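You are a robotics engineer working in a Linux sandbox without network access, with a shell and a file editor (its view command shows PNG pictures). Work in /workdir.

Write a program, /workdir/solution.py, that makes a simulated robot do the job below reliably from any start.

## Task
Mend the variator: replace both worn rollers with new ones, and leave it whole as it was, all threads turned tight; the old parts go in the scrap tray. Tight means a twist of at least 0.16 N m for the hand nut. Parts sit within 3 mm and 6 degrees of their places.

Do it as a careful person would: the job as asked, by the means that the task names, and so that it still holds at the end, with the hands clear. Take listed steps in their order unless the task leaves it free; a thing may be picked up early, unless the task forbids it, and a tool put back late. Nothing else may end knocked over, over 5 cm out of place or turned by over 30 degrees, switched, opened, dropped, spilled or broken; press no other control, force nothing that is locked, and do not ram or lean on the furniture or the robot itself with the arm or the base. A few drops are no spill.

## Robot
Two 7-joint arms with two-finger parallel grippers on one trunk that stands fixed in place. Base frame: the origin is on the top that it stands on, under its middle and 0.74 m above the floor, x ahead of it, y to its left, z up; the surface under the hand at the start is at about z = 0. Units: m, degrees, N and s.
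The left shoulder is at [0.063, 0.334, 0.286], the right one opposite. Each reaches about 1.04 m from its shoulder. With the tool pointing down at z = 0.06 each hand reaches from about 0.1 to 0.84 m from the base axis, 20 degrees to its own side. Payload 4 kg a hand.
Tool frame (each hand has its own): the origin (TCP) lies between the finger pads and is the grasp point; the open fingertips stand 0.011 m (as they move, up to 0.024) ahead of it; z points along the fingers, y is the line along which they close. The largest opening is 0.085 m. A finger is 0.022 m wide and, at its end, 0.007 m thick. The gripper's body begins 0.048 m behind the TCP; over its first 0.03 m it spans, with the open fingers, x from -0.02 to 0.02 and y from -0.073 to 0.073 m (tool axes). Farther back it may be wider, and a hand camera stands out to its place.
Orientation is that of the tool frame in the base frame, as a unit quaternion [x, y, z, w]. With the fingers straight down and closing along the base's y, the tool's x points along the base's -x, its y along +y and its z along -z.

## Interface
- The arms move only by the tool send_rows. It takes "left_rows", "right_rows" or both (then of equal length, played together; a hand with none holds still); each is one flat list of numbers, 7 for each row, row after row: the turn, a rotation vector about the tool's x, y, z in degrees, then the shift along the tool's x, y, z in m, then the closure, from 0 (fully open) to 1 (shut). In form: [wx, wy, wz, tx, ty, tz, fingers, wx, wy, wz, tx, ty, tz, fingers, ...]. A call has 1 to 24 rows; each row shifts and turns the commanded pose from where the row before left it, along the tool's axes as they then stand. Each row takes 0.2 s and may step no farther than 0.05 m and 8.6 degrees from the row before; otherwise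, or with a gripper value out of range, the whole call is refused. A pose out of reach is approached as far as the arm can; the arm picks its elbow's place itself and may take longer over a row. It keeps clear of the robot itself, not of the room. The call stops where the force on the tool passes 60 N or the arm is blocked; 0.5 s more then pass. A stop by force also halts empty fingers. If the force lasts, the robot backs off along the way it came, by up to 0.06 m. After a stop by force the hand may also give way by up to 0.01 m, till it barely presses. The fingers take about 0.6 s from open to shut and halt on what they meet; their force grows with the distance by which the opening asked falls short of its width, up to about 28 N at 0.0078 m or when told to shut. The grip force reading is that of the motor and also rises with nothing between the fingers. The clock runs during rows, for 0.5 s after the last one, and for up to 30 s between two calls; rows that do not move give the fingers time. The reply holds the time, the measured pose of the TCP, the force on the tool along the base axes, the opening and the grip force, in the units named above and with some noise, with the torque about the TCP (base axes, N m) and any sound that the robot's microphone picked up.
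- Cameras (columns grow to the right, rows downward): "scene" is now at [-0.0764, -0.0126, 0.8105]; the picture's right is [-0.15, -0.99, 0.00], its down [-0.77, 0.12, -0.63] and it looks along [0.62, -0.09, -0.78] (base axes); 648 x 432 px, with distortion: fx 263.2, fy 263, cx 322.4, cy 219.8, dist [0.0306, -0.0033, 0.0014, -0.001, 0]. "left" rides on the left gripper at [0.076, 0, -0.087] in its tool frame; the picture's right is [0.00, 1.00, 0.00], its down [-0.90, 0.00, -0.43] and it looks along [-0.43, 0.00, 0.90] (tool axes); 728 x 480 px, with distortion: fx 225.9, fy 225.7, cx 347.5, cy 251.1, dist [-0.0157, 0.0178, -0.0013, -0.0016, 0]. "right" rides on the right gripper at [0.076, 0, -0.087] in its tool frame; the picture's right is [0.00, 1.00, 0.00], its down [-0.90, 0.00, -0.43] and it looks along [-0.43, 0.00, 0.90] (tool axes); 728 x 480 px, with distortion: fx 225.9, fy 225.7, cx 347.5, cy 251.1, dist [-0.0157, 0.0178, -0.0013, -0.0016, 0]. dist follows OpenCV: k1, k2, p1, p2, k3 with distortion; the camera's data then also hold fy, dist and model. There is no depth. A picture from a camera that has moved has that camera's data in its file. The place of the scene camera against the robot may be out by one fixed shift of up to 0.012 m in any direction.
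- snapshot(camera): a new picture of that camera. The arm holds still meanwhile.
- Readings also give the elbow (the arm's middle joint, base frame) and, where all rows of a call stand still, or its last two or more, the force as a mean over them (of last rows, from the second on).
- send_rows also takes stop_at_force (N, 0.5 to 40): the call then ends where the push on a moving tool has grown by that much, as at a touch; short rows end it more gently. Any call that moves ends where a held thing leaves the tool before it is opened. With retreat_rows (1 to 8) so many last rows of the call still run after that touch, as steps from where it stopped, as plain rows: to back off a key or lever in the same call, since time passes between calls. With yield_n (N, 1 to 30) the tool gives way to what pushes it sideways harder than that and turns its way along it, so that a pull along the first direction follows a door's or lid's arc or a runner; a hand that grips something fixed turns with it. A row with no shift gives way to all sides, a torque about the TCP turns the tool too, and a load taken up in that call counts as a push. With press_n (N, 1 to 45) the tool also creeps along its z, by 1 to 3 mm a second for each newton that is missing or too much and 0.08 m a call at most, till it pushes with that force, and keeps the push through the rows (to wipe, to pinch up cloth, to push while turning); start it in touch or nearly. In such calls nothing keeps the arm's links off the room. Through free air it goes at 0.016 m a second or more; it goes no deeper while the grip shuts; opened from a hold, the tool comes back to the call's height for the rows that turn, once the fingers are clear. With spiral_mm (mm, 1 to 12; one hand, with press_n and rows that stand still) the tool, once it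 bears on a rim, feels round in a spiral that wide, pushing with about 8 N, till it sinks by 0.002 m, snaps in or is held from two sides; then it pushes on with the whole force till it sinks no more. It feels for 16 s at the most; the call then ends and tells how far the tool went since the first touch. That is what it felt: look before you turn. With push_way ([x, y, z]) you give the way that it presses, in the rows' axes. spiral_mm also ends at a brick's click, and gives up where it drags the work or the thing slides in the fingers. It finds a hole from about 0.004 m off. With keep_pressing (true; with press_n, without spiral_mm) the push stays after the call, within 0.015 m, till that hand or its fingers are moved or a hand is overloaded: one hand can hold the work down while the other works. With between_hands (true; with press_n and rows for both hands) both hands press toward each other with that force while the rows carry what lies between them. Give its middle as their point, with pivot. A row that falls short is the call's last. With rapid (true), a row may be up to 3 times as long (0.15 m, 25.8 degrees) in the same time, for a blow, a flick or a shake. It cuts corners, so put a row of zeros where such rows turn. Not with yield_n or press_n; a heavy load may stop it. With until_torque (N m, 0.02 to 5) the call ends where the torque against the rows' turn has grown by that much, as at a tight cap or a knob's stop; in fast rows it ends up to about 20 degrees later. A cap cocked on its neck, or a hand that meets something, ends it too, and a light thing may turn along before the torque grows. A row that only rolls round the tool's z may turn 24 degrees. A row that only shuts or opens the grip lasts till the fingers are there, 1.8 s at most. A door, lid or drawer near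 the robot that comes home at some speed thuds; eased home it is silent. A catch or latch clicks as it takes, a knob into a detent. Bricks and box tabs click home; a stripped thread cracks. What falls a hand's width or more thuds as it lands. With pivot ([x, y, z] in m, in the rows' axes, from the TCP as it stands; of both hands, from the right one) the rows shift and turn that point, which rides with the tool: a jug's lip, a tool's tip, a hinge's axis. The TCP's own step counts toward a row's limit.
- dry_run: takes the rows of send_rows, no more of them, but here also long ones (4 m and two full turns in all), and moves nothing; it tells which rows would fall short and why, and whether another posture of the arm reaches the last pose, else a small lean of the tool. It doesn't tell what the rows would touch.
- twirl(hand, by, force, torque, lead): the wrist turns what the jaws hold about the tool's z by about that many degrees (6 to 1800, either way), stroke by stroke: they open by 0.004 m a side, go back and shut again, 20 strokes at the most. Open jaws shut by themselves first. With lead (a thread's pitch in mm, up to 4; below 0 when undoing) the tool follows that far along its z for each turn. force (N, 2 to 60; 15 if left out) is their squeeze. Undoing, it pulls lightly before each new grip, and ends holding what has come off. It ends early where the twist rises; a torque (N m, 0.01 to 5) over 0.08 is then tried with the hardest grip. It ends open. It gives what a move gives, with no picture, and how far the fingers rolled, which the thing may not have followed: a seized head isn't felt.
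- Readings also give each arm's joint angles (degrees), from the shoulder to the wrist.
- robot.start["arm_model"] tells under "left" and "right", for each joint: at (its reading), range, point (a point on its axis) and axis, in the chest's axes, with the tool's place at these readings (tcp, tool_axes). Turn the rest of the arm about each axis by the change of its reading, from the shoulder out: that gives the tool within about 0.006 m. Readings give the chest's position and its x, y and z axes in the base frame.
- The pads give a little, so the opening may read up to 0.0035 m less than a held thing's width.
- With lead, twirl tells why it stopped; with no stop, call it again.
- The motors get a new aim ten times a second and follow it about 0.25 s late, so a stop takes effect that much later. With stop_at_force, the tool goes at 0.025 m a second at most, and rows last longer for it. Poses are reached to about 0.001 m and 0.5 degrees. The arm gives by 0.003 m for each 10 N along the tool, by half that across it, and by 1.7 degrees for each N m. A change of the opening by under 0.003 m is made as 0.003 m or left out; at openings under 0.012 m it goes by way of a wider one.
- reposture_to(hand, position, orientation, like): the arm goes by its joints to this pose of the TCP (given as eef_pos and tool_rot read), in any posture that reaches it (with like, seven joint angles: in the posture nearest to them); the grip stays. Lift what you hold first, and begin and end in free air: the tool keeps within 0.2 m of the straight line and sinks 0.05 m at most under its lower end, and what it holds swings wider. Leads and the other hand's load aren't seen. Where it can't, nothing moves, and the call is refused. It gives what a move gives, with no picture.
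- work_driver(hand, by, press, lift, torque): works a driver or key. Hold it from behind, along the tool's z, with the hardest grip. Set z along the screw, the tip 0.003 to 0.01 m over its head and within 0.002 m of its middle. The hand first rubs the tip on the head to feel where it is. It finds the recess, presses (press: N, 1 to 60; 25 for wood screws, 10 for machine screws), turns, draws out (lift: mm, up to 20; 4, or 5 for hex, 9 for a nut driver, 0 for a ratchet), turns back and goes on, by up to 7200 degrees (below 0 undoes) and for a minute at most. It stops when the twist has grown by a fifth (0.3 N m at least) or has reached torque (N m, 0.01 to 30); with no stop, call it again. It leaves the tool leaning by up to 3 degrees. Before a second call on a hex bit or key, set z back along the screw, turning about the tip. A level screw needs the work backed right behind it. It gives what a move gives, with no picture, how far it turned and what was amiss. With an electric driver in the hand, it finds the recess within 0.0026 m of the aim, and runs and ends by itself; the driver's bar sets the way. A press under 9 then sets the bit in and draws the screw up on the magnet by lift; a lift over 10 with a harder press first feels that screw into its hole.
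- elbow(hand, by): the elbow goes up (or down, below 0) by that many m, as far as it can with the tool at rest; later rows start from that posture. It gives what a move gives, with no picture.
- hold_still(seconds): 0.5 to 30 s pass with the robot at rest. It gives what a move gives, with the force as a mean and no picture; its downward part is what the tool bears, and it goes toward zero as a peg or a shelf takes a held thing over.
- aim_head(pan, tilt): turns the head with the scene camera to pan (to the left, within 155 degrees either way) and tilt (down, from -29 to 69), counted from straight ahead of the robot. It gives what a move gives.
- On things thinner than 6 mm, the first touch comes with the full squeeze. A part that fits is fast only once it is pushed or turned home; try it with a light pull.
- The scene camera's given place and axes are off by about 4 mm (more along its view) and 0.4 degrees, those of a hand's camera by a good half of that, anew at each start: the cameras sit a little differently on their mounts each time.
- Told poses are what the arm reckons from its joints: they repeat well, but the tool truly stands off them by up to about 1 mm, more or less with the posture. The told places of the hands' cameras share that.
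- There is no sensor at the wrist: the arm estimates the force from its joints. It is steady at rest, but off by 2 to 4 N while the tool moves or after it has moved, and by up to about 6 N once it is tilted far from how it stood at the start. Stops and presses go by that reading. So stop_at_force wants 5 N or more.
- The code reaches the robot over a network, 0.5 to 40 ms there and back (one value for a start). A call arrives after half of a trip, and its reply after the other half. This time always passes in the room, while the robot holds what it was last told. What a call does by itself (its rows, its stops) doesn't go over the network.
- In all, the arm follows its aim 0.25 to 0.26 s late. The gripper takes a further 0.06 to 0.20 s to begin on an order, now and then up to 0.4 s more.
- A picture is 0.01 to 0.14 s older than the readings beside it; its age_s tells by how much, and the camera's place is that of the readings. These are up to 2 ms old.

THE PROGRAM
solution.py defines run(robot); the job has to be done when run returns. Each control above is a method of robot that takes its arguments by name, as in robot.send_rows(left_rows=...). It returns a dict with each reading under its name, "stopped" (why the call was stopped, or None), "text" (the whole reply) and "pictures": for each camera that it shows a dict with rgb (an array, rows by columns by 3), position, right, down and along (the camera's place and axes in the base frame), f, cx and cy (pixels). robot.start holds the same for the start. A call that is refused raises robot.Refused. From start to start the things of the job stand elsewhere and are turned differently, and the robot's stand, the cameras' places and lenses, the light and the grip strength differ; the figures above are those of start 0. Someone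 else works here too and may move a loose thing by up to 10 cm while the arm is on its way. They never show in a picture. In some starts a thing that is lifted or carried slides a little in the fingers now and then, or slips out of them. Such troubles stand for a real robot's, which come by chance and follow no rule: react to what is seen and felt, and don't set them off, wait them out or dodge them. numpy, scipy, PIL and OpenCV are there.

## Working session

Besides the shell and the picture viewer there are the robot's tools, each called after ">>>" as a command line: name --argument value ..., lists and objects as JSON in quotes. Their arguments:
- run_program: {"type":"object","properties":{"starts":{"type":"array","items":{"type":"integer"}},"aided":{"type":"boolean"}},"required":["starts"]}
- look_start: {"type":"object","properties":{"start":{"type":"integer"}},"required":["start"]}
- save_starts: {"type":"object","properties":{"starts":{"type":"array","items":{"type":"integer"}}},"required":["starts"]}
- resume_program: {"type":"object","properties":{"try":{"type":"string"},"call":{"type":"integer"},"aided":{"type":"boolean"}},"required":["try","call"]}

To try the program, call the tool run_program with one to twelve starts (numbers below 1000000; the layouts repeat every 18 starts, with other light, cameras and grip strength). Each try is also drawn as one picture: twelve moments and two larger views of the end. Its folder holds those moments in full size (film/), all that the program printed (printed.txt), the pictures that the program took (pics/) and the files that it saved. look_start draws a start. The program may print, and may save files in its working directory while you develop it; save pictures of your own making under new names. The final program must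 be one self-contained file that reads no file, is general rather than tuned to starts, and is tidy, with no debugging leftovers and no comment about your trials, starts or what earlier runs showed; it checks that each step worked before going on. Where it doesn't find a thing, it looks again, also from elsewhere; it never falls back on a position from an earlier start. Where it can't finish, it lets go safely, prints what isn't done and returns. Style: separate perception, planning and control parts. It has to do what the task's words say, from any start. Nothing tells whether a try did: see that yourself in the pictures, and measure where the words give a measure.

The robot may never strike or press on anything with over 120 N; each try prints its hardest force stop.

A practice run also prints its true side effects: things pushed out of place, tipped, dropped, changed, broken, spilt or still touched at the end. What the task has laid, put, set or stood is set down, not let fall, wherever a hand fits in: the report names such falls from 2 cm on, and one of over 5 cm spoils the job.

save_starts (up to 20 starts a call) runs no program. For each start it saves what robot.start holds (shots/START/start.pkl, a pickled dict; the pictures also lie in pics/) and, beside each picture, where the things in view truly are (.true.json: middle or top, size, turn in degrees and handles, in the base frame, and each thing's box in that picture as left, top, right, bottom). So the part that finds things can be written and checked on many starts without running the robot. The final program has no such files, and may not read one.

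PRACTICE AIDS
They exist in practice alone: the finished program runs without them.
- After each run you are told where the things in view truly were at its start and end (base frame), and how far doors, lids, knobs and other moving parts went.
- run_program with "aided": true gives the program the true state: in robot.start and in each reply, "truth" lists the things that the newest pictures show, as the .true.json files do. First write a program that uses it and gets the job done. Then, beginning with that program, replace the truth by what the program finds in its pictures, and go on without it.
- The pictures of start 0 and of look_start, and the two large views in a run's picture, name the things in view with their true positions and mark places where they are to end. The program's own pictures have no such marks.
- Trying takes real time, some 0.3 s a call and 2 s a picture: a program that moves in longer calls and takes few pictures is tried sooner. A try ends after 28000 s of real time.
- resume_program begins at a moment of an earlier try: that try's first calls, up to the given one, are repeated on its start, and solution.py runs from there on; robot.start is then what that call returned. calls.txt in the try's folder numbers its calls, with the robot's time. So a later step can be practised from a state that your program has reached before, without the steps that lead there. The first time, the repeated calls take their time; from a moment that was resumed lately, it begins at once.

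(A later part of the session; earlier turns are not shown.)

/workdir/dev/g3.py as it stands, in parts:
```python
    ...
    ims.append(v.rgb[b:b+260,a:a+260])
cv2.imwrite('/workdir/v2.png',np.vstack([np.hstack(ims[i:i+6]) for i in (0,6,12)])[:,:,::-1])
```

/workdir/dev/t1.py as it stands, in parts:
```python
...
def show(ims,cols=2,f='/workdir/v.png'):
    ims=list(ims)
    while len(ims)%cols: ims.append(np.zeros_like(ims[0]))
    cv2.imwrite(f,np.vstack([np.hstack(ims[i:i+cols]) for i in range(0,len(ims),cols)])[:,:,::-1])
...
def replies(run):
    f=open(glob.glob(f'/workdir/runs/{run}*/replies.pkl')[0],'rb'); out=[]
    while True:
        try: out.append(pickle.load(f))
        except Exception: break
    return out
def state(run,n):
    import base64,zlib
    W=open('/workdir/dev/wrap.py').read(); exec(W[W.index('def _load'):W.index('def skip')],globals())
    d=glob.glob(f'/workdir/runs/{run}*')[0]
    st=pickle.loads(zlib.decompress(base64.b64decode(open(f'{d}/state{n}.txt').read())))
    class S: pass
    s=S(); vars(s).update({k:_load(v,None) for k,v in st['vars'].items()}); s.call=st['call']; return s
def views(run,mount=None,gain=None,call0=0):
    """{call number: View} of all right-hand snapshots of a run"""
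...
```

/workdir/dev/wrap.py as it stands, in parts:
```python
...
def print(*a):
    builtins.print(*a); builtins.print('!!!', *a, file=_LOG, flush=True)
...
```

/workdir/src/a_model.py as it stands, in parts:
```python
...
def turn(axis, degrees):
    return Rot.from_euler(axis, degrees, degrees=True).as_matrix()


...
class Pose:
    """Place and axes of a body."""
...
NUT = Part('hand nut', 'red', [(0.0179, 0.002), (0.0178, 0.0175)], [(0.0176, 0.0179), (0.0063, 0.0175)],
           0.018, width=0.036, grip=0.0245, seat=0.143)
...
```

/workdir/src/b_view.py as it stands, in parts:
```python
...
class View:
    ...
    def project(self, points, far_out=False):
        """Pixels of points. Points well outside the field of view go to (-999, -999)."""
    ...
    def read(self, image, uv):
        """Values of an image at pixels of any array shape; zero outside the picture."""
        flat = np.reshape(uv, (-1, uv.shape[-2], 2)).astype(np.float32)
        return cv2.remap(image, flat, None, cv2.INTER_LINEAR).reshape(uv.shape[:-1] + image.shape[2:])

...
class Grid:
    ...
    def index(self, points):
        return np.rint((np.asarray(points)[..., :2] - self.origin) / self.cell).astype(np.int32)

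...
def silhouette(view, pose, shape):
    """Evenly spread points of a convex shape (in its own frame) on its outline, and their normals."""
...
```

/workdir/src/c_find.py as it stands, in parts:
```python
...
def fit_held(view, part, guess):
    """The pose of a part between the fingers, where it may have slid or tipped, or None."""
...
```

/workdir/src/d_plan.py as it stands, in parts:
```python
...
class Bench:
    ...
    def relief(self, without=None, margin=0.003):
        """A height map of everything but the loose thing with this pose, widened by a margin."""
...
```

```bash
cd /workdir; awk '/=== step 5/{f=1} f' runs/014_start0/log.txt | cut -c1-200
```

```text
=== step 5 put the worn rollers in the scrap tray (after call 69)
70 160.5 send 9  [520.1, -304.0, 203.2] y-90.2 g44.5 F[-1.2, 2.8, 1.9] Tz0.29 j-25,75  
71 snap 
      T pulley boss [520, -230, 88] yaw 0.0 tilt 0
      T variator roller [559, -230, 93] yaw 0.0 tilt 6
      T variator roller [501, -198, 93] yaw 120.0 tilt 3
      T variator roller [482, -230, 93] yaw 180.0 tilt 4
      T variator roller [539, -264, 93] yaw -60.0 tilt 7
      T ramp plate [527, -81, 21] yaw 0.0 tilt 0
      T worn roller [539, -198, 93] yaw 60.0 tilt 3
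      T worn roller [501, -262, 93] yaw -120.0 tilt 3
    variator <[518.6, -228.2, 65.9] ax[0.0, 0.0] sp-0.0> [518.9, -228.1]
    channels [518.6, -228.2] 0.25 30.25 [new roller worn roller new roller new roller worn roller new roller]
72 162.1 send 5  [537.9, -193.6, 153.6] y-119.7 g31.5 F[0.0, 0.2, 1.6] Tz0.03 j-17,35  
73 162.8 send 1  [538.7, -194.5, 132.0] y-119.6 g31.5 F[-2.2, 0.6, 1.2] Tz0.07 j-16,34  
74 163.9 send 3 stop_=6.0 [537.5, -194.7, 119.0] y-119.6 g31.5 F[-2.4, 1.3, 2.4] Tz0.01 j-16,34  
75 165.0 send 1  [538.2, -194.9, 119.1] y-119.6 g18.1 F[-0.9, 0.2, 1.4] Tz0.37 j-16,34  
76 165.9 send 2  [537.4, -195.7, 148.8] y-119.6 g18.1 F[0.8, 0.3, 0.2] Tz0.21 j-17,35  
77 169.3 send 14  [793.3, -78.4, 124.9] y-179.7 g18.1 F[-1.7, -2.2, -0.4] Tz0.32 j2,-21  
78 snap 
      T fan pulley [520, -230, 53] yaw 1.0 tilt 0
      T sliding pulley [519, -230, 89] yaw 1.0 tilt 0
      T worn roller [798, -79, 100] yaw 0.0 tilt 18
    hold worn roller <[-0.3, -0.0, 26.1] ax[0.2, -57.3] sp-149.8> -> <[-1.7, 0.0, 23.8] ax[0.2, -57.3] sp-148.8>
    tray score 0.886 0.945
    tray <[789.2, -79.5, 8.7] ax[-0.0, -0.0] sp0.0> [<[771.4, -81.5, 23.7] ax[57.3, 0.0] sp0.0>]
    scrap at T<[796.7, -79.5, 47.2] y-180.0 l15.0>
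79 170.7 send 3  [796.5, -79.4, 67.2] y-180.1 g18.1 F[-0.1, -1.2, 1.4] Tz0.24 j2,-22  
80 172.2 send 5 stop_=6.0 [797.8, -78.9, 49.3] y-180.1 g18.1 F[-0.4, -0.4, 2.8] Tz0.34 j2,-22  
81 173.5 send 1  [797.4, -79.1, 49.2] y-180.1 g26.8 F[0.2, -0.6, -1.9] Tz0.21 j2,-22  
82 174.4 send 2  [797.3, -79.6, 76.0] y-180.0 g26.8 F[-1.4, 0.9, 0.1] Tz0.2 j2,-22  
83 178.1 send 15  [442.6, -227.6, 202.3] y-179.9 g26.8 F[0.2, -1.4, 0.6] Tz0.02 j-2,-16  
84 snap 
      T pulley boss [520, -230, 88] yaw 1.0 tilt 0
      T variator roller [559, -229, 93] yaw 1.0 tilt 6
      T variator roller [499, -196, 93] yaw 121.0 tilt 5
      T variator roller [480, -230, 93] yaw -179.0 tilt 5
      T variator roller [539, -263, 94] yaw -59.0 tilt 4
      T worn roller [501, -262, 93] yaw -119.0 tilt 3
    variator <[518.9, -228.2, 65.9] ax[0.0, -0.0] sp0.0> [519.2, -228.6]
    channels [518.9, -228.2] 1.5 31.5 [new roller None new roller new roller worn roller new roller]
85 180.7 send 10  [500.6, -261.7, 153.9] y-118.6 g31.9 F[-3.0, 0.1, 2.9] Tz0.18 j-15,44  
86 181.4 send 1  [500.1, -262.0, 132.0] y-118.6 g31.9 F[-2.6, 0.1, 2.7] Tz0.12 j-14,44  
87 182.6 send 3 stop_=6.0 [500.2, -262.2, 118.8] y-118.7 g31.9 F[-1.4, -0.8, 2.2] Tz0.26 j-14,44  
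88 183.5 send 1  [500.4, -262.5, 119.5] y-118.7 g18.1 F[-1.1, -0.6, 3.4] Tz0.04 j-14,44  
89 184.4 send 2  [500.9, -262.2, 149.2] y-118.7 g18.1 F[-0.3, 0.7, -1.7] Tz0.07 j-15,44  
90 187.3 send 11  [728.1, -192.1, 186.3] y-118.5 g18.1 F[-1.5, 0.4, 0.6] Tz0.1 j-18,51  
91 snap 
      T worn roller [813, -79, 25] yaw 0.0 tilt 37
      T worn roller [732, -186, 162] yaw -119.0 tilt 12
    tray score 0.9498 0.9563
    tray <[788.7, -79.0, 8.7] ax[0.0, 0.0] sp0.1> [<[812.9, -77.9, 23.7] ax[57.3, 0.1] sp0.1>]
92 190.0 send 10  [768.4, -78.8, 123.7] y-179.8 g18.1 F[-0.3, 0.6, 0.5] Tz0.19 j5,-21  
93 snap 
      T worn roller [776, -79, 99] yaw 180.0 tilt 12
    hold worn roller <[0.3, -0.0, 26.5] ax[0.2, 57.3] sp147.2> -> <[1.1, -0.0, 23.8] ax[0.2, 57.3] sp147.6>
    tray score 0.8384 0.9685
    tray <[789.0, -79.5, 8.7] ax[0.0, 0.0] sp0.3> [<[812.4, -78.6, 23.7] ax[57.3, 0.3] sp0.3> <[750.6, -82.5, 23.7] ax[57.3, 0.3] sp0.3>]
    scrap at T<[769.8, -79.6, 61.4] y-179.7 l15.0>
94 191.5 send 3  [769.4, -79.8, 80.5] y-179.8 g18.1 F[0.5, 0.0, 0.7] Tz0.33 j5,-22  
95 193.0 send 5 stop_=6.0 [769.2, -79.5, 58.8] y-179.8 g18.1 F[-0.3, -0.5, 1.2] Tz0.33 j5,-22  
96 193.9 send 1  [769.8, -79.5, 59.7] y-179.8 g26.8 F[0.3, -0.9, 1.3] Tz0.41 j5,-22  
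97 195.0 send 2  [769.6, -79.5, 89.4] y-179.8 g26.8 F[-1.5, 0.9, -1.8] Tz0.27 j5,-22  
98 198.2 send 13  [442.8, -229.7, 202.5] y-179.7 g26.8 F[-0.4, -0.4, 3.3] Tz0.11 j2,-13  
99 snap 
      T variator roller [559, -229, 93] yaw 1.0 tilt 7
    variator <[518.8, -228.3, 65.8] ax[0.0, -0.0] sp-0.0> [519.1, -228.8]
    channels [518.8, -228.3] 1.25 31.25 [new roller None new roller new roller None new roller]
=== step 6 fit the new rollers (after call 99)
100 200.8 send 10  [689.5, -250.3, 87.4] y-140.2 g31.9 F[0.4, 0.3, 2.5] Tz0.21 j-5,30  
101 snap 
    pick new roller <[689.1, -250.7, 20.4] ax[36.6, -44.1] sp-56.2> -> <[689.7, -251.4, 20.4] ax[-37.3, 43.5] sp100.4> G(T<[689.1, -250.7, 42.0] y-140.3 l0.0> faces=True)
102 201.8 send 1  [689.8, -251.3, 63.7] y-139.7 g31.9 F[-1.3, 0.6, 1.6] Tz0.29 j-5,31  
103 203.3 send 5 stop_=6.0 [689.5, -250.9, 41.4] y-139.1 g31.9 F[-1.1, 0.1, 1.4] Tz0.1 j-5,31  
104 204.4 send 1  [689.6, -251.0, 41.8] y-139.1 g18.1 F[-1.0, 0.2, 1.8] Tz0.13 j-5,31  
105 207.6 send 13  [461.4, -279.1, 201.7] y-139.1 g18.1 F[-1.7, 0.0, 0.3] Tz0.07 j-8,30  
106 snap 
      T variator roller [461, -279, 180] yaw 41.0 tilt 8
    variator <[518.6, -228.2, 65.8] ax[0.0, 0.0] sp-0.0> [519.0, -228.6]
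    channels [518.6, -228.2] 1.25 31.25 [new roller None new roller new roller None new roller]
    hold new roller <[-0.2, 0.0, 21.4] ax[0.3, -57.3] sp-134.9> -> <[-0.2, -0.0, 21.8] ax[0.3, -57.3] sp-134.3>
107 209.4 send 6  [537.9, -192.4, 153.8] y-118.8 g18.1 F[0.5, -0.8, 2.2] Tz0.23 j-13,38  
108 210.1 send 1  [537.6, -193.3, 135.3] y-118.9 g18.1 F[-0.9, -0.1, -1.3] Tz0.25 j-12,38  
109 211.4 send 4 stop_=6.0 [537.8, -193.5, 118.2] y-118.9 g18.1 F[-0.7, -1.1, 2.1] Tz0.23 j-12,38  
110 212.3 send 1  [537.5, -193.1, 118.6] y-118.9 g31.9 F[-1.9, -0.1, 1.2] Tz0.09 j-12,38  
111 213.2 send 2  [537.6, -192.8, 149.3] y-118.9 g31.9 F[0.1, -1.1, 0.5] Tz0.13 j-13,38  
112 214.8 send 5  [482.5, -295.7, 203.0] y-118.9 g31.9 F[0.3, -1.1, 1.2] Tz0.04 j-14,51  
113 snap 
      T pulley boss [520, -229, 88] yaw 1.0 tilt 0
      T sliding pulley [519, -229, 89] yaw 2.0 tilt 0
      T variator roller [558, -228, 93] yaw 2.0 tilt 7
      T variator roller [537, -196, 93] yaw 62.0 tilt 11
      T variator roller [498, -196, 93] yaw 122.0 tilt 6
      T variator roller [480, -231, 93] yaw -178.0 tilt 5
      T variator roller [540, -262, 94] yaw -58.0 tilt 4
    variator <[518.7, -227.5, 65.9] ax[0.0, 0.0] sp0.0> [519.4, -228.1]
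    channels [518.7, -227.5] 2.25 32.25 [new roller new roller new roller new roller None new roller]
114 218.3 send 14  [615.9, -187.0, 82.6] y-185.1 g36.9 F[-1.7, 1.7, 0.4] Tz0.09 j2,-15  
115 snap 
    pick new roller <[612.2, -187.3, 20.4] ax[-57.1, 5.1] sp-8.5> -> <[613.5, -187.7, 20.3] ax[57.2, 2.7] sp-178.6> G(T<[616.7, -187.7, 38.3] y-185.1 l-14.0> faces=False)
116 219.3 send 2  [617.5, -187.1, 59.4] y-177.2 g36.9 F[-1.0, -0.4, 2.3] Tz-0.16 j1,-9  
117 220.8 send 5 stop_=6.0 [618.4, -187.3, 38.3] y-177.2 g36.9 F[-1.6, -1.9, 2.4] Tz-0.09 j1,-9  
118 221.9 send 1  [618.3, -187.3, 38.4] y-177.2 g22.8 F[-2.0, -1.6, 1.6] Tz-0.03 j1,-9  
    relay T<[641.3, -50.4, 38.6] y-207.3 l-14.0>
119 223.9 send 7  [641.2, -50.1, 58.8] y-207.1 g22.8 F[-0.8, -0.9, 1.4] Tz0.06 j4,-45  
120 225.4 send 5 stop_=6.0 [641.4, -50.0, 38.1] y-207.1 g22.8 F[-3.5, -0.9, 5.5] Tz0.12 j3,-44  
121 226.3 send 1  [641.3, -50.2, 35.9] y-207.1 g37.6 F[-2.2, 0.5, 2.9] Tz-0.02 j3,-44  
122 227.2 send 2  [641.3, -51.0, 67.0] y-207.1 g37.6 F[-2.9, -1.0, 0.1] Tz0.02 j4,-45  
123 230.7 send 15  [637.0, -47.2, 87.0] y62.7 g31.5 F[1.1, -0.5, -0.3] Tz0.32 j27,-130  
124 snap 
      T variator roller [637, -48, 20] yaw -118.0 tilt 11
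      T worn roller [777, -80, 25] yaw -179.0 tilt 18
    pick new roller <[637.0, -47.8, 20.4] ax[50.9, -26.2] sp-27.3> -> <[636.4, -46.9, 20.3] ax[49.8, -28.3] sp52.8> G(T<[637.0, -47.8, 42.1] y-297.3 l0.0> faces=True)
125 231.7 send 1  [636.8, -47.1, 63.8] y60.4 g31.5 F[-0.9, 0.0, 1.0] Tz0.07 j27,-132  
126 233.2 send 5 stop_=6.0 [637.0, -46.9, 41.6] y60.5 g31.5 F[-1.9, -1.6, 1.7] Tz0.28 j27,-132  
127 234.1 send 1  [636.9, -47.1, 41.4] y60.4 g18.1 F[-2.3, -1.2, 1.1] Tz0.25 j26,-131  
128 236.6 send 10  [556.1, -163.1, 202.3] y60.4 g18.1 F[-1.1, 1.1, 0.3] Tz0.14 j32,-122  
129 snap 
      T variator roller [556, -163, 182] yaw -119.0 tilt 11
    variator <[518.5, -228.1, 65.9] ax[0.0, -0.0] sp0.0> [518.8, -228.6]
    channels [518.5, -228.1] 2.25 32.25 [new roller new roller new roller new roller None new roller]
    hold new roller <[0.2, 0.0, 21.1] ax[-0.0, -57.3] sp-29.6> -> <[-0.2, 0.0, 19.7] ax[-0.0, -57.3] sp-30.0>
130 242.1 send 24  [502.0, -258.8, 196.9] y-125.3 g18.1 F[0.9, 0.4, 1.1] Tz0.25 j-10,41  
131 243.2 send 3  [500.1, -263.6, 152.8] y-118.0 g18.1 F[-2.3, -0.8, 2.2] Tz-0.11 j-11,48  
132 243.9 send 1  [499.6, -262.9, 134.5] y-117.6 g18.1 F[-0.5, -1.6, 2.5] Tz0.09 j-11,47  
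133 245.2 send 4 stop_=6.0 [500.6, -263.3, 119.3] y-117.5 g18.1 F[0.2, -1.7, 1.3] Tz0.17 j-11,47  
134 246.1 send 1  [500.6, -263.2, 119.3] y-117.5 g31.9 F[-0.9, -0.5, 1.3] Tz0.15 j-10,47  
135 247.0 send 2  [500.1, -263.3, 149.2] y-117.6 g31.9 F[0.2, -0.5, 1.9] Tz0.12 j-11,47  
136 248.1 send 3  [483.7, -295.4, 203.1] y-117.7 g31.9 F[-1.7, -1.3, 1.1] Tz0.06 j-12,53  
137 snap 
      T variator roller [537, -196, 94] yaw 62.0 tilt 11
      T variator roller [501, -263, 93] yaw 62.0 tilt 11
    variator <[518.7, -227.8, 65.9] ax[0.0, -0.0] sp0.0> [519.4, -228.4]
    channels [518.7, -227.8] 2.25 32.25 [new roller new roller new roller new roller new roller new roller]
=== step 7 put the ramp plate on (after call 137)
138 250.6 send 9  [526.8, -78.9, 90.1] y-90.0 g44.1 F[0.4, -1.2, 1.5] Tz0.18 j-17,50  
139 snap 
    pick ramp plate <[526.3, -79.6, 9.0] ax[0.0, 0.0] sp0.0> -> <[526.3, -79.3, 9.1] ax[-0.0, 0.1] sp0.0> G(T<[526.3, -79.6, 45.5] y-90.0 l0.0> faces=False)
140 251.4 send 1  [526.7, -79.5, 67.7] y-90.0 g44.1 F[-0.6, 0.3, 1.3] Tz0.06 j-17,49  
141 252.9 send 5 stop_=6.0 [526.3, -79.8, 45.2] y-90.0 g44.1 F[-3.2, 0.8, 1.7] Tz0.29 j-16,49  
142 254.3 send 1  [526.4, -79.9, 45.2] y-90.0 g30.0 F[-2.2, 0.3, 1.6] Tz0.25 j-16,49  
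143 257.2 send 12  [519.2, -229.5, 204.0] y-87.7 g30.0 F[0.5, 0.5, -1.6] Tz0.17 j-21,70  
144 snap 
      T ramp plate [519, -231, 180] yaw 2.0 tilt 0
    hold ramp plate <[0.6, -0.0, 36.1] ax[-0.0, 0.1] sp90.0> -> <[0.4, -0.1, 35.6] ax[0.4, 0.1] sp90.0>
    spin 33.56 2.298
145 258.0 send 1  [519.2, -229.7, 195.8] y-89.2 g30.0 F[-0.1, 0.3, -2.4] Tz0.01 j-20,69  
146 261.3 send 13 stop_=6.0 [519.4, -228.8, 136.4] y-89.2 g30.0 F[-0.1, -0.4, -0.2] Tz0.37 j-18,68  stopped in row 13 (right hand): the force on the tool changed by as mu
    seat ramp plate True [-0.1, -0.0, 0.8]
147 262.4 send 1  [519.4, -228.8, 136.5] y-89.2 g44.5 F[-0.4, -0.5, 2.0] Tz0.27 j-18,68  
148 263.7 send 4  [519.3, -228.9, 205.2] y-89.2 g44.5 F[0.0, -0.4, 1.6] Tz0.18 j-19,70  
149 snap 
      T sliding pulley [519, -229, 89] yaw 1.0 tilt 0
      T variator roller [537, -196, 94] yaw 61.0 tilt 11
      T variator roller [501, -262, 94] yaw 61.0 tilt 11
      T ramp plate [520, -230, 112] yaw 1.0 tilt 0
    variator <[518.7, -227.7, 65.9] ax[0.0, 0.0] sp-0.0> [519.2, -228.2]
=== step 8 put the dust cover on (after call 149)
150 266.1 send 8  [376.5, -118.6, 107.2] y-90.2 g41.6 F[1.2, -0.5, 1.1] Tz0.15 j-20,42  
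151 snap 
    pick dust cover <[376.8, -118.6, 9.0] ax[0.0, -0.0] sp-0.0> -> <[376.6, -118.4, 9.0] ax[0.1, 0.0] sp-0.0> G(T<[376.8, -118.6, 63.0] y-90.0 l0.0> faces=False)
152 266.9 send 1  [376.9, -118.8, 84.8] y-90.2 g41.6 F[-1.8, -0.8, 1.6] Tz0.01 j-18,41  
153 268.4 send 5 stop_=6.0 [376.6, -118.7, 62.2] y-89.7 g41.6 F[-1.4, 0.8, 1.8] Tz0.25 j-17,39  
154 269.5 send 1  [376.8, -118.7, 62.5] y-89.7 g27.9 F[-0.4, 1.4, 1.7] Tz0.07 j-17,39  
155 272.8 send 14  [519.0, -228.7, 222.1] y-89.7 g27.9 F[-1.4, 1.4, -2.0] Tz0.1 j-19,69  
156 snap 
      T dust cover [519, -230, 189] yaw 0.0 tilt 0
    hold dust cover <[0.4, -0.0, 53.5] ax[-0.2, 0.2] sp90.3> -> <[0.5, -0.1, 53.3] ax[0.1, 0.2] sp90.3>
157 273.6 send 1  [519.9, -229.0, 214.0] y-90.2 g27.9 F[-2.4, 0.5, -0.3] Tz0.13 j-19,69  
158 277.1 send 14 stop_=6.0 [519.6, -228.9, 149.4] y-90.0 g27.9 F[-0.4, 0.9, 1.2] Tz0.15 j-18,67  stopped in row 14 (right hand): the force on the tool changed by as mu
    seat dust cover True [0.3, -0.2, 0.1]
159 278.0 send 1  [519.7, -228.9, 149.6] y-90.0 g42.4 F[-0.4, 1.0, 3.4] Tz0.16 j-18,67  
160 279.3 send 3  [519.5, -228.2, 204.6] y-90.0 g42.4 F[-2.0, 0.3, 2.0] Tz0.27 j-19,69  
161 snap 
    variator <[519.4, -228.5, 96.0] ax[0.0, 0.0] sp-0.0> [519.3, -228.3]
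    is_on dust cover <[519.4, -228.6, 95.8] ax[0.3, 0.2] sp-0.0> 0.9565 0.97283024
=== step 9 put the washer on (after call 161)
162 281.5 send 8  [678.2, -157.8, 78.8] y-90.0 g48.5 F[-1.0, -0.6, 1.9] Tz0.23 j-16,67  
163 snap 
    pick washer <[677.1, -158.0, 9.0] ax[0.0, 0.0] sp0.0> -> <[676.8, -158.6, 9.0] ax[0.0, 0.0] sp0.0> G(T<[677.1, -158.0, 32.6] y-90.0 l0.0> faces=False)
164 282.3 send 1  [677.3, -158.9, 55.2] y-90.0 g48.5 F[0.0, -0.1, 0.5] Tz0.12 j-15,66  
165 283.8 send 5 stop_=6.0 [675.9, -158.7, 31.9] y-90.0 g48.5 F[-2.0, -1.2, -0.1] Tz0.06 j-15,66  
166 285.4 send 1  [675.6, -158.9, 32.6] y-90.0 g34.0 F[-1.6, -0.3, 0.8] Tz0.15 j-15,66  
167 288.6 send 13  [518.2, -228.5, 192.7] y-90.0 g34.0 F[-0.2, 0.6, 0.7] Tz0.16 j-19,68  
168 snap 
      T clamp washer [518, -229, 172] yaw 0.0 tilt 0
    hold washer <[0.4, 0.0, 23.6] ax[-0.3, 0.0] sp90.0> -> <[0.7, -0.3, 22.9] ax[-0.6, 0.0] sp90.0>
    variator <[519.3, -228.7, 96.0] ax[0.0, 0.0] sp-0.0> [519.1, -228.4]
169 289.4 send 1  [519.2, -229.4, 183.0] y-90.0 g34.0 F[-0.6, -0.6, 1.7] Tz0.19 j-19,68  
170 291.3 send 6 stop_=6.0 [519.4, -229.5, 160.4] y-90.0 g34.0 F[-1.3, -0.5, 3.3] Tz0.01 j-19,68  stopped in row 6 (right hand): the force on the tool changed by as muc
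    seat washer True [-0.0, -0.5, 0.5]
171 292.2 send 1  [519.4, -228.9, 159.9] y-90.0 g48.1 F[-2.2, -0.9, 2.2] Tz0.02 j-19,67  
172 293.3 send 3  [519.0, -229.1, 205.6] y-90.0 g48.1 F[-0.3, -0.7, 0.3] Tz0.04 j-20,68  
173 snap 
    variator <[519.3, -228.4, 96.0] ax[0.0, 0.0] sp-0.0> [519.3, -228.2]
    is_on washer <[519.2, -228.3, 137.0] ax[-0.1, 0.2] sp0.0> 0.9655 1.0
=== step 10 screw the hand nut tight (after call 173)
174 295.7 send 8  [666.4, -106.8, 77.2] y-90.0 g50.7 F[-1.3, -0.8, -0.4] Tz0.06 j-16,62  
175 snap 
    pick hand nut <[666.8, -107.8, 9.0] ax[0.0, -0.0] sp-82.2> -> <[666.4, -106.1, 9.0] ax[-0.0, 0.0] sp0.0> G(T<[666.8, -107.8, 33.5] y-90.0 l0.0> faces=False)
176 296.5 send 1  [666.2, -105.7, 54.7] y-90.0 g50.7 F[-0.4, -0.2, 1.6] Tz0.02 j-16,62  
177 298.0 send 5 stop_=6.0 [665.1, -105.8, 32.8] y-90.0 g50.7 F[-1.7, -0.8, 1.2] Tz0.3 j-15,62  
178 299.1 send 1  [666.1, -105.9, 34.1] y-90.0 g35.9 F[-2.6, -0.2, 1.7] Tz0.3 j-15,61  
179 303.2 send 18  [518.2, -229.1, 194.2] y-7.5 g35.9 F[0.2, -0.6, 1.5] Tz0.11 j-40,140  
180 snap 
      T hand nut [520, -229, 178] yaw 79.0 tilt 0
    hold hand nut <[-0.2, 0.0, 25.1] ax[-0.1, 0.2] sp172.2> -> <[-2.0, 1.7, 26.1] ax[0.8, 0.3] sp172.2>
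    variator <[519.2, -228.5, 96.0] ax[-0.0, 0.0] sp-0.0> [519.2, -228.5]
181 304.1 send 1  [517.3, -229.7, 186.8] y-7.5 g35.9 F[0.6, -0.5, 2.0] Tz0.19 j-40,139  
182 305.8 send 6 stop_=6.0 [518.0, -229.8, 178.7] y-7.5 g35.9 F[1.2, -1.3, 6.9] Tz0.26 j-40,139  
    nut touch False [1.0, 0.0, -1.4]
!!! Trying again: the hand nut did not meet the spindle.
183 306.7 send 2  [516.2, -229.5, 196.1] y-7.6 g35.9 F[-0.7, -1.1, 2.4] Tz-0.02 j-41,139  
184 307.4 send 1  [516.8, -229.6, 194.9] y-7.5 g35.9 F[-0.6, -1.2, 1.7] Tz0.2 j-41,139  
185 snap 
      T hand nut [519, -230, 178] yaw 79.0 tilt 0
    hold hand nut <[-2.0, 1.7, 26.1] ax[0.8, 0.3] sp172.2> -> <[-2.4, 1.4, 27.1] ax[1.2, 0.3] sp172.2>
    variator <[519.4, -228.5, 96.0] ax[-0.0, 0.0] sp-0.0> [519.4, -228.5]
186 308.2 send 1  [517.1, -229.3, 187.5] y-7.5 g35.9 F[-1.8, -1.2, 1.2] Tz0.26 j-40,139  
187 309.9 send 6 stop_=6.0 [517.8, -229.4, 179.6] y-7.6 g35.9 F[0.5, -1.1, 4.6] Tz0.22 j-40,139  
    nut touch False [1.0, 0.2, -1.5]
!!! Trying again: the hand nut did not meet the spindle.
188 310.8 send 2  [516.4, -229.5, 197.3] y-7.6 g35.9 F[-1.0, -1.1, 0.0] Tz0.12 j-41,140  
189 312.3 send 5  [622.0, -268.5, 222.7] y-27.8 g35.9 F[0.2, -0.9, -0.3] Tz0.16 j-33,131  
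190 snap 
      T fan pulley [519, -230, 53] yaw 1.0 tilt 0
      T variator roller [501, -263, 94] yaw 61.0 tilt 11
      T hand nut [624, -270, 205] yaw 58.0 tilt 1
    variator <[518.8, -228.8, 95.9] ax[-0.0, 0.0] sp0.0> [518.8, -228.5]
191 313.9 send 5  [516.1, -229.2, 196.3] y-7.6 g35.9 F[0.6, -0.4, 0.5] Tz0.22 j-41,140  
192 snap 
      T hand nut [518, -230, 178] yaw 79.0 tilt 0
    hold hand nut <[-2.4, 1.4, 27.1] ax[1.2, 0.3] sp172.2> -> <[-2.8, 1.4, 28.5] ax[1.9, 0.2] sp172.2>
    variator <[519.3, -228.4, 95.8] ax[-0.0, 0.0] sp-0.0> [519.3, -228.4]
193 314.7 send 1  [516.9, -229.3, 189.5] y-7.5 g35.9 F[0.4, -2.1, 1.2] Tz0.0 j-41,140  
194 316.8 send 6 stop_=6.0 [517.9, -229.7, 181.1] y-7.5 g35.9 F[-0.8, -1.8, 3.5] Tz-0.02 j-40,140  stopped in row 6 (right hand): the force on the tool changed by as muc
    nut touch True [0.7, -0.1, -1.5]
195 322.1 send 24  [521.2, -229.4, 180.3] y-174.7 g35.9 F[-0.1, -2.7, -0.3] Tz0.18 j2,-6  
196 327.0 send 22  [518.0, -230.6, 179.5] y32.5 g35.9 F[0.8, -4.8, -2.9] Tz0.22 j41,-140  
197 328.3 send 4 stop_=6.0 [518.0, -230.6, 179.5] y32.7 g35.9 F[0.7, -2.7, 0.8] Tz0.16 j41,-139  stopped in row 4 (right hand): the force on the tool changed by as muc
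198 329.0 send 1  [517.8, -230.7, 179.5] y32.3 g35.9 F[1.0, -2.1, 2.3] Tz0.06 j41,-140  
199 334.9 send 24  [518.8, -230.5, 179.9] y-7.7 g46.7 F[-1.7, 1.4, 2.7] Tz0.09 j-47,134  
200 335.6 send 1  [519.8, -228.6, 177.4] y-7.8 g46.7 F[-2.2, 0.5, 1.6] Tz0.2 j-47,134  
201 341.4 send 24 until=0.25 [518.7, -229.9, 175.6] y32.2 g35.5 F[-0.2, -4.5, 3.1] Tz0.15 j44,-137  
    stroke True -327.5 -0.3134 0.15 0.1504
202 348.1 send 24  [519.2, -228.5, 175.0] y-7.3 g47.7 F[-0.6, -0.9, 1.6] Tz0.18 j-45,136  
203 354.1 send 24 until=0.25 [519.5, -229.6, 173.4] y31.9 g35.5 F[-1.9, -5.1, 3.3] Tz0.37 j43,-137  
    stroke True -327.5 -0.5652 0.37 0.1487
204 360.4 send 24  [519.1, -228.7, 171.8] y-7.5 g47.1 F[-0.8, 0.0, 0.8] Tz0.09 j-45,135  
205 361.1 send 1  [519.1, -228.3, 171.9] y-7.7 g47.1 F[-0.7, 0.0, 0.9] Tz0.11 j-45,135  
206 369.7 send 24 until=0.25 [519.0, -229.5, 170.9] y32.0 g35.9 F[-1.6, -5.9, 2.3] Tz0.09 j43,-137  
    stroke True -327.5 -0.4234 0.09 0.1469
207 375.9 send 24  [519.1, -227.8, 170.3] y-7.6 g47.7 F[0.4, -1.3, 1.9] Tz0.3 j-46,134  
208 376.6 send 1  [519.0, -227.8, 170.3] y-7.8 g47.7 F[0.4, -1.1, 2.0] Tz0.24 j-46,134  
209 382.4 send 24 until=0.25 [519.2, -229.4, 169.2] y32.0 g35.9 F[-2.5, -2.1, 3.8] Tz0.24 j42,-138  
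    stroke True -327.5 -0.4234 0.24 0.1451
210 388.7 send 24  [519.0, -228.2, 168.1] y-7.5 g47.7 F[-0.5, -0.3, 0.9] Tz0.08 j-43,136  
211 389.4 send 1  [519.0, -228.2, 168.0] y-7.6 g47.7 F[-0.6, -0.2, 0.9] Tz0.08 j-43,136  
212 399.0 send 24 until=0.25 [519.1, -229.5, 167.5] y32.2 g35.5 F[-0.4, -1.5, 3.9] Tz0.02 j41,-138  
    stroke True -327.5 -0.3134 0.02 0.1433
213 404.9 send 24  [519.3, -228.4, 166.0] y-7.3 g47.1 F[-1.0, 0.1, 3.2] Tz0.05 j-43,136  
214 405.6 send 1  [519.1, -228.2, 166.8] y-7.6 g47.1 F[-0.9, 0.2, 3.5] Tz0.12 j-43,136  
215 411.7 send 24 until=0.25 [519.6, -229.5, 165.8] y-234.0 g35.2 F[0.1, -0.5, 1.2] Tz-0.09 j17,-57  stopped in row 19 (right hand): the torque grew by the amount asked; t
    stroke False -234 0 -0.09 0.143
216 412.8 send 3  [519.6, -229.6, 165.8] y-241.3 g35.2 F[-0.9, -1.3, 2.0] Tz0.43 j18,-64  
    tighten 0.6635 0.43
217 413.9 send 3  [519.4, -229.1, 165.8] y-249.1 g35.2 F[-1.6, 0.8, 1.8] Tz0.49 j20,-70  
    tighten 0.937 0.49
218 415.1 send 3  [519.5, -229.5, 165.6] y-257.3 g35.9 F[-0.1, -1.0, 0.3] Tz0.59 j23,-77  
    tighten 0.6637 0.59
219 416.2 send 3  [519.5, -229.9, 165.5] y-265.2 g35.5 F[-0.9, -0.8, -0.6] Tz0.34 j25,-84  
    tighten 0.7833 0.34
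220 417.3 send 3  [519.5, -229.4, 165.5] y87.1 g35.2 F[0.7, -0.4, 1.7] Tz0.76 j27,-91  
    tighten 1.084 0.76
221 418.2 send 1  [519.5, -229.4, 165.5] y86.1 g47.1 F[0.3, 0.5, 2.2] Tz0.08 j27,-92  
222 419.1 send 2  [519.2, -229.3, 205.2] y86.1 g47.1 F[-0.2, -0.8, -0.1] Tz-0.02 j28,-93  
223 snap 
      T fan pulley [519, -229, 53] yaw 1.0 tilt 0
      T dust cover [520, -229, 116] yaw 0.0 tilt 0
      T clamp washer [520, -229, 140] yaw 0.0 tilt 0
      T hand nut [520, -229, 152] yaw 78.0 tilt 0
      T worn roller [777, -79, 25] yaw -179.0 tilt 18
      T variator stand [520, -229, 82] yaw 0.0 tilt 0
    variator <[518.7, -228.4, 95.9] ax[-0.0, 0.0] sp0.0> [518.7, -228.4]
    is_on hand nut <[518.5, -227.7, 142.4] ax[-0.0, 0.3] sp0.0> 0.9427 1.0
=== step 11 check the whole (after call 223)
224 420.3 send 3  [524.1, -152.4, 202.7] y86.1 g47.1 F[0.8, -1.4, 0.5] Tz0.05 j27,-102  
225 snap 
    variator <[519.1, -228.4, 95.7] ax[-0.0, -0.0] sp0.0> [519.1, -228.4]
    is_on dust cover <[519.1, -228.4, 95.4] ax[-0.1, 0.1] sp0.0> 0.9683 1.0
    is_on hand nut <[518.7, -228.3, 144.7] ax[0.0, 0.0] sp-0.0> 0.9781 1.0
226 423.1 send 11  [681.7, -8.0, 185.2] y-214.1 g47.1 F[0.8, 0.7, 0.9] Tz0.4 j17,-64  
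227 snap 
    tray score 0.9612 0.9688
    tray <[789.5, -78.7, 8.5] ax[0.0, -0.0] sp0.2> [<[812.2, -78.1, 23.5] ax[57.3, 0.2] sp0.2> <[775.5, -79.0, 23.5] ax[57.3, 0.2] sp0.2>]
228 424.2 send 1  [681.7, -7.8, 186.1] y-214.1 g59.3 F[0.2, 0.6, 0.8] Tz0.36 j17,-64  
229 425.7 send 4  [682.7, -7.5, 249.4] y-214.2 g59.3 F[1.0, 0.6, 0.4] Tz0.06 j17,-63  
!!! The variator is mended.
```

View /workdir/runs/014_start0/film.png

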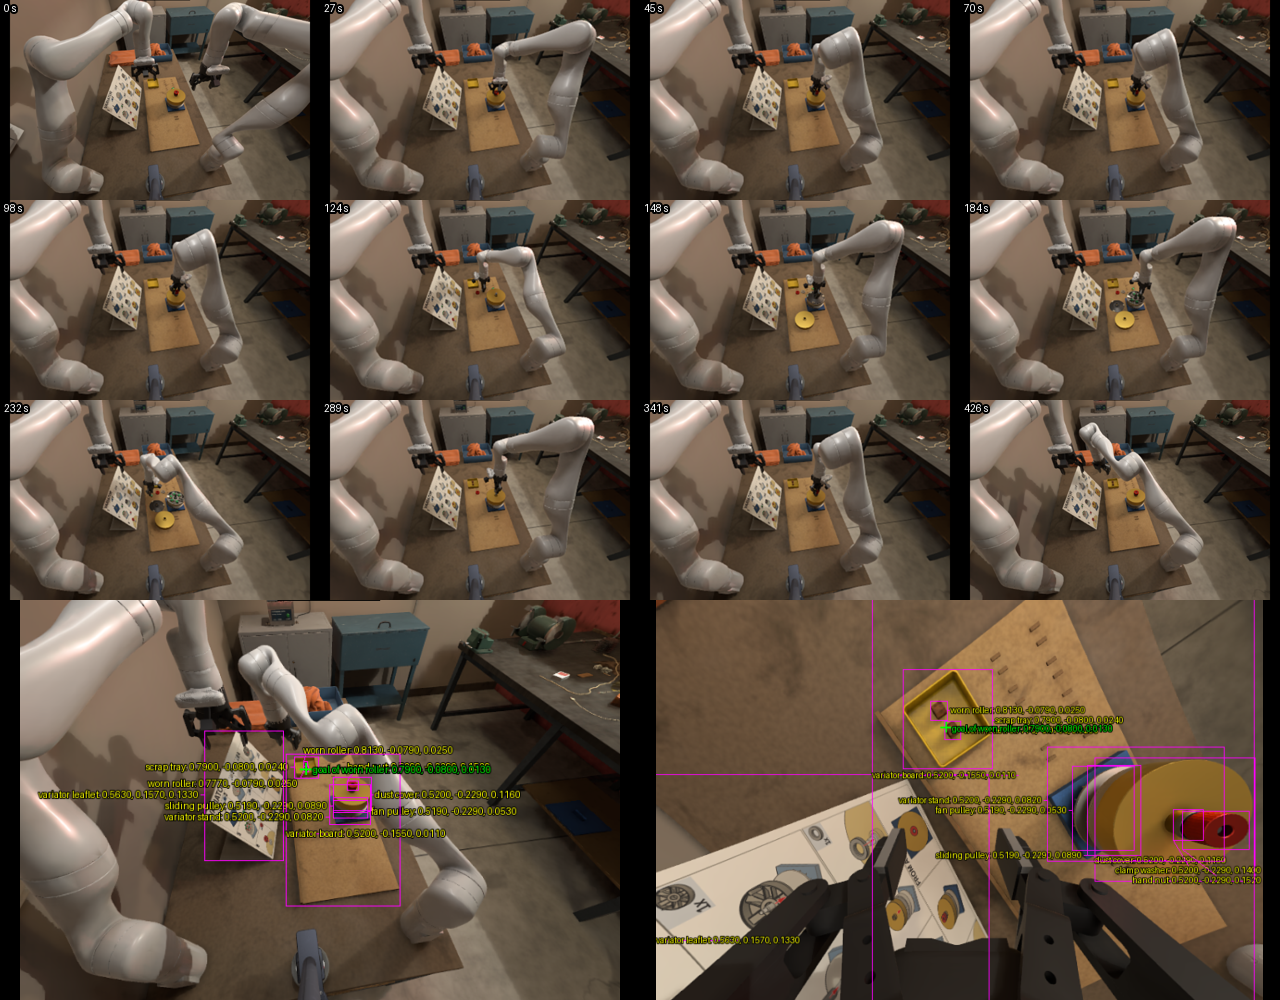

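```bash
cd /workdir; grep -v "send 24" runs/014_start1/log.txt | cut -c1-260 | head -60; cat > /tmp/a.py <<'EOF'
exec(open('/workdir/dev/t1.py').read())
R=replies('014_start0')
print(R[220][2]['text']); print(list(R[220][2]))
EOF
python /tmp/a.py; grep -l "mean" runs/0*/log.txt runs/0*/printed.txt | head
```

```text
=== step 0 find the variator (after call 0)
1 1.7 send 3  [437.4, -452.7, 384.7] y0.0 g85.1 F[0.0, -0.1, 0.0] Tz-0.02 j61,-147  
2 13.6 repo   [520.1, -230.0, 330.2] y-90.2 g85.1 F[-0.6, -0.8, 2.0] Tz-0.11 j-3,77  
3 snap 
4 16.5 send 11  [550.1, -279.7, 279.9] y-170.1 g85.1 F[-0.3, 0.2, 1.8] Tz-0.14 j15,10  
5 snap 
6 19.3 send 11  [479.9, -230.3, 229.9] y-250.0 g85.1 F[-0.2, -0.5, 1.1] Tz-0.21 j32,-70  
7 snap 
8 22.0 send 11  [520.2, -230.4, 210.1] y32.5 g85.1 F[-0.4, 1.0, 2.1] Tz-0.09 j49,-136  
9 snap 
    calibration [[-1.7, 0.4, -0.2, 0.4, 1.7, -2.0] [519.5, -228.9]]
    board score 0.7414
    paper [0 0 1080 0]
    tray score 0.8621 0.9412
    board <[518.7, -153.7, 0.0] ax[-0.0, 0.0] sp0.2> [0.0, 1000.0, 0.0] 430 tray <[788.3, -78.9, 8.9] ax[0.0, 0.0] sp0.2> [<[443.8, -348.2, 9.0] ax[0.1, -0.1] sp0.6> <[697.4, -304.6, 20.3] ax[-56.6, 9.1] sp-11.9>]
=== step 1 undo the hand nut (after call 9)
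10 24.7 send 1  [519.6, -229.1, 210.3] y32.6 g47.1 F[-0.4, 0.3, 1.5] Tz0.01 j49,-136 cpu1.4 
11 snap 
    variator <[519.2, -229.0, 96.0] ax[0.0, 0.0] sp-0.0> [519.2, -229.0]
    is_on hand nut <[519.4, -229.0, 143.1] ax[0.2, -0.1] sp0.0> 0.9067 1.0
12 25.5 send 1  [519.0, -229.6, 189.4] y32.6 g47.1 F[1.1, 0.4, 0.9] Tz-0.07 j48,-135  
13 27.0 send 5 stop_=6.0 [519.1, -228.2, 167.2] y32.0 g47.1 F[-0.7, 0.6, -0.5] Tz-0.08 j47,-134  
16 40.0 send 1  [520.0, -228.9, 169.9] y32.0 g47.1 F[-0.6, 0.2, 1.3] Tz-0.06 j43,-137  
19 53.1 send 1  [519.2, -228.7, 172.6] y32.3 g47.5 F[-1.0, 0.3, 1.6] Tz-0.16 j43,-137  
22 66.1 send 1  [519.0, -228.8, 173.3] y32.4 g47.5 F[-2.1, 0.3, 2.2] Tz-0.01 j43,-137  
25 78.7 send 1  [519.3, -228.7, 176.1] y32.4 g47.1 F[0.1, 1.0, 1.2] Tz-0.03 j43,-138  
28 91.1 send 1  [519.5, -228.9, 177.1] y32.6 g47.1 F[-1.7, -0.6, 0.8] Tz-0.16 j48,-134  
30 98.7 send 4 stop_=6.0 [520.0, -229.8, 178.8] y-7.5 g35.7 F[1.1, -3.2, -0.6] Tz-0.16 j-48,134  stopped in row 4 (right hand): the force on the tool changed by as muc
31 99.4 send 1  [520.1, -229.8, 178.8] y-7.5 g35.7 F[1.9, -3.8, -0.4] Tz-0.01 j-48,134  
33 106.6 send 1  [518.9, -228.2, 178.6] y32.3 g47.5 F[0.0, 0.3, 0.6] Tz-0.2 j47,-135  
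35 113.7 send 4 stop_=6.0 [518.8, -228.6, 184.4] y-7.7 g36.1 F[0.3, -0.6, -1.1] Tz-0.15 j-48,134  
36 114.4 send 1  [518.6, -228.6, 192.8] y-7.8 g36.1 F[-0.6, 0.4, -1.4] Tz-0.17 j-48,135  
    park hand nut T<[628.7, -123.7, 33.5] y-90.0 l0.0>
37 118.2 send 16  [628.1, -122.9, 53.6] y-89.6 g36.1 F[-0.8, -1.0, 1.2] Tz-0.01 j-21,58  
38 120.0 send 5 stop_=6.0 [628.5, -123.3, 35.6] y-90.2 g36.1 F[-1.0, -0.3, 2.0] Tz0.04 j-21,57  stopped in row 5 (right hand): the force on the tool changed by as muc
39 121.0 send 1  [628.5, -123.3, 35.5] y-90.2 g49.8 F[-0.6, -0.2, 1.2] Tz0.05 j-21,57  
40 121.9 send 2  [628.3, -123.8, 65.4] y-90.2 g50.2 F[-1.8, -0.4, 0.9] Tz-0.06 j-21,57  
=== step 2 take the washer off (after call 40)
41 124.2 send 9  [519.1, -229.0, 205.3] y-90.2 g46.7 F[-2.1, 0.7, 1.1] Tz0.02 j-26,65  
42 snap 
      T variator roller [699, -304, 20] yaw -115.0 tilt 11
      T hand nut [629, -123, 18] yaw -3.0 tilt 0
    variator <[519.9, -228.4, 96.0] ax[0.0, 0.0] sp-0.0> [519.9, -228.1]
    is_on washer <[520.0, -228.3, 137.2] ax[0.1, 0.0] sp-0.0> 0.9405 1.0
43 125.4 send 3  [519.9, -228.5, 178.7] y-90.2 g46.7 F[-0.4, 0.0, 1.5] Tz-0.16 j-25,64  
44 126.7 send 4 stop_=6.0 [520.0, -227.9, 160.1] y-89.6 g46.7 F[0.2, 0.6, 0.8] Tz-0.04 j-25,64  
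45 128.3 send 1  [519.8, -228.1, 160.0] y-89.6 g33.8 F[-0.1, 1.1, 0.9] Tz-0.04 j-25,64  
46 129.4 send 3  [519.8, -228.3, 190.9] y-89.6 g33.8 F[0.3, -0.6, 0.7] Tz-0.14 j-26,65  
    park washer None
47 130.5 send 2  [520.1, -227.7, 197.8] y-90.0 g33.8 F[0.8, -0.4, 1.6] Tz-0.03 j-26,65  
48 132.0 send 5 stop_=6.0 [520.3, -228.1, 175.3] y-90.0 g33.8 F[-0.9, -1.6, 0.3] Tz-0.08 j-25,64  
49 132.9 send 1  [520.4, -228.0, 175.2] y-90.0 g45.6 F[-1.2, -1.8, 0.6] Tz-0.1 j-25,64  
50 133.9 send 2  [519.4, -227.7, 205.2] y-89.9 g45.6 F[-0.3, 0.6, 1.7] Tz-0.07 j-26,65  
51 134.8 send 1  [519.3, -227.9, 205.3] y-89.9 g57.8 F[-0.3, 0.0, 1.3] Tz-0.26 j-26,65  
52 135.9 send 3  [519.8, -228.2, 250.3] y-89.9 g57.8 F[0.1, -1.7, 1.3] Tz-0.08 j-27,67  
!!! Could not take the washer off: there is no room for the washer. Not done: take the washer off; take the dust cover off; take the ramp plate off; put the worn rollers in the scrap tray; fit the new rollers; put the ramp plate on; put the dust cover on; put 
clock: 417.3
left_eef_pos: [0.4804, 0.1494, 0.4199]
left_tool_rot: [0.0, 1.0, 0.0, 0.0]
left_ft_force: [1.4, -0.9, 0.2]
left_torque: [-0.09, 0.27, 0.04]
left_finger_gap: 0.0851
left_grip_force: 0.1
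left_joint angles: [17.2, 21.0, -10.0, 60.2, 3.6, 99.2, 154.1]
left_elbow: [0.2041, 0.2908, 0.6791]
right_eef_pos: [0.5195, -0.2294, 0.1655]
right_tool_rot: [-0.689, 0.725, 0.0, 0.0]
right_ft_force: [0.7, -0.4, 1.7]
right_torque: [0.1, 0.22, 0.76]
right_finger_gap: 0.0352
right_grip_force: 28.0
right_joint angles: [29.8, 31.2, 26.6, 94.9, -15.9, 57.7, -90.8]
right_elbow: [0.254, -0.2261, 0.6441]
right joints allow a turn about the tool's z of: [120.0, -340.0]
chest position: [0.0001, -0.0, 0.2859]
chest axes: [[1.0, 0.0, 0.0], [0.0, 1.0, 0.0], [0.0, 0.0, 1.0]]
head pan, tilt: [-8.6, 50.8]
['stopped', 'text', 'clock', 'left_eef_pos', 'left_tool_rot', 'left_ft_force', 'left_torque', 'left_finger_gap', 'left_grip_force', 'left_joint angles', 'left_elbow', 'right_eef_pos', 'right_tool_rot', 'right_ft_force', 'right_torque', 'right_finger_gap', 'right_grip_force', 'right_joint angles', 'right_elbow', "right joints allow a turn about the tool's z of", 'chest position', 'chest axes', 'head pan, tilt', 'truth', 'pictures']
runs/010_start0/log.txt
runs/010_start18/log.txt
runs/003_start0/printed.txt
```

```bash
cd /workdir; grep -h "mean" runs/010_start0/log.txt runs/003_start0/printed.txt | head -5 | cut -c1-300; cat > /tmp/a.py <<'EOF'
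exec(open('/workdir/dev/t1.py').read())
ims=[]
for run in ('014_start0','014_start1'):
    s=state(run,2); b=s.bench
    r=b.relief(); h=np.clip(r.heights/0.05*255,0,255).astype(np.uint8); im=np.dstack([h]*3)
    i=b.grid.index(b.board.rails); im[i[:,1],i[:,0]]=(255,0,0)
    ims.append(im[120:440,60:500][::-1])
show([cv2.resize(i,None,fx=1.5,fy=1.5) for i in ims],2,'/workdir/v1.png')
V=views('014_start0')
def draw(v,items,s=4):
    im=cv2.resize(v.rgb,None,fx=s,fy=s,interpolation=cv2.INTER_CUBIC)
    for part,pose,col in items:
      for sh in part.shapes:
        pts,_=silhouette(v,pose,sh[0])
        for u in v.project(pose(pts)): cv2.circle(im,tuple(np.rint((u+0.5)*s-0.5).astype(int).tolist()),1,col,-1)
    return im
ims=[]
for k in (180,192):
    v=V[k]; g=v.tool*Pose(np.array([-0.0002,0,0.0251]),turn('y',180)); f=fit_held(v,NUT,g)
    im=draw(v,[(NUT,g,(0,255,0)),(NUT,f,(0,255,255))]); u=(v.project(g.p)*4).astype(int)
    ims.append(im[u[1]-260:u[1]+260,u[0]-320:u[0]+320])
show(ims,2,'/workdir/v2.png')
EOF
python /tmp/a.py
```

```text
14.7 gripped yaw -168.07 cmd -168.0 T 0.253 [0.25 0.25 0.26 0.25] ['left_mean force', 'right_mean force']
18.8 undo yaw -165.64 cmd -165.0 T 0.025 [0.01 0.01 0.02 0.06] ['left_mean force', 'right_mean force']
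23.6 undo yaw -107.98 cmd -108.0 T 0.135 [0.13 0.13 0.15 0.13] ['left_mean force', 'right_mean force']
28.2 do yaw -147.84 cmd -148.0 T 0.357 [0.36 0.35 0.36 0.36] ['left_mean force', 'right_mean force']
32.1 do yaw -153.65 cmd -154.0 T 0.477 [0.48 0.48 0.48 0.47] ['left_mean force', 'right_mean force']
```

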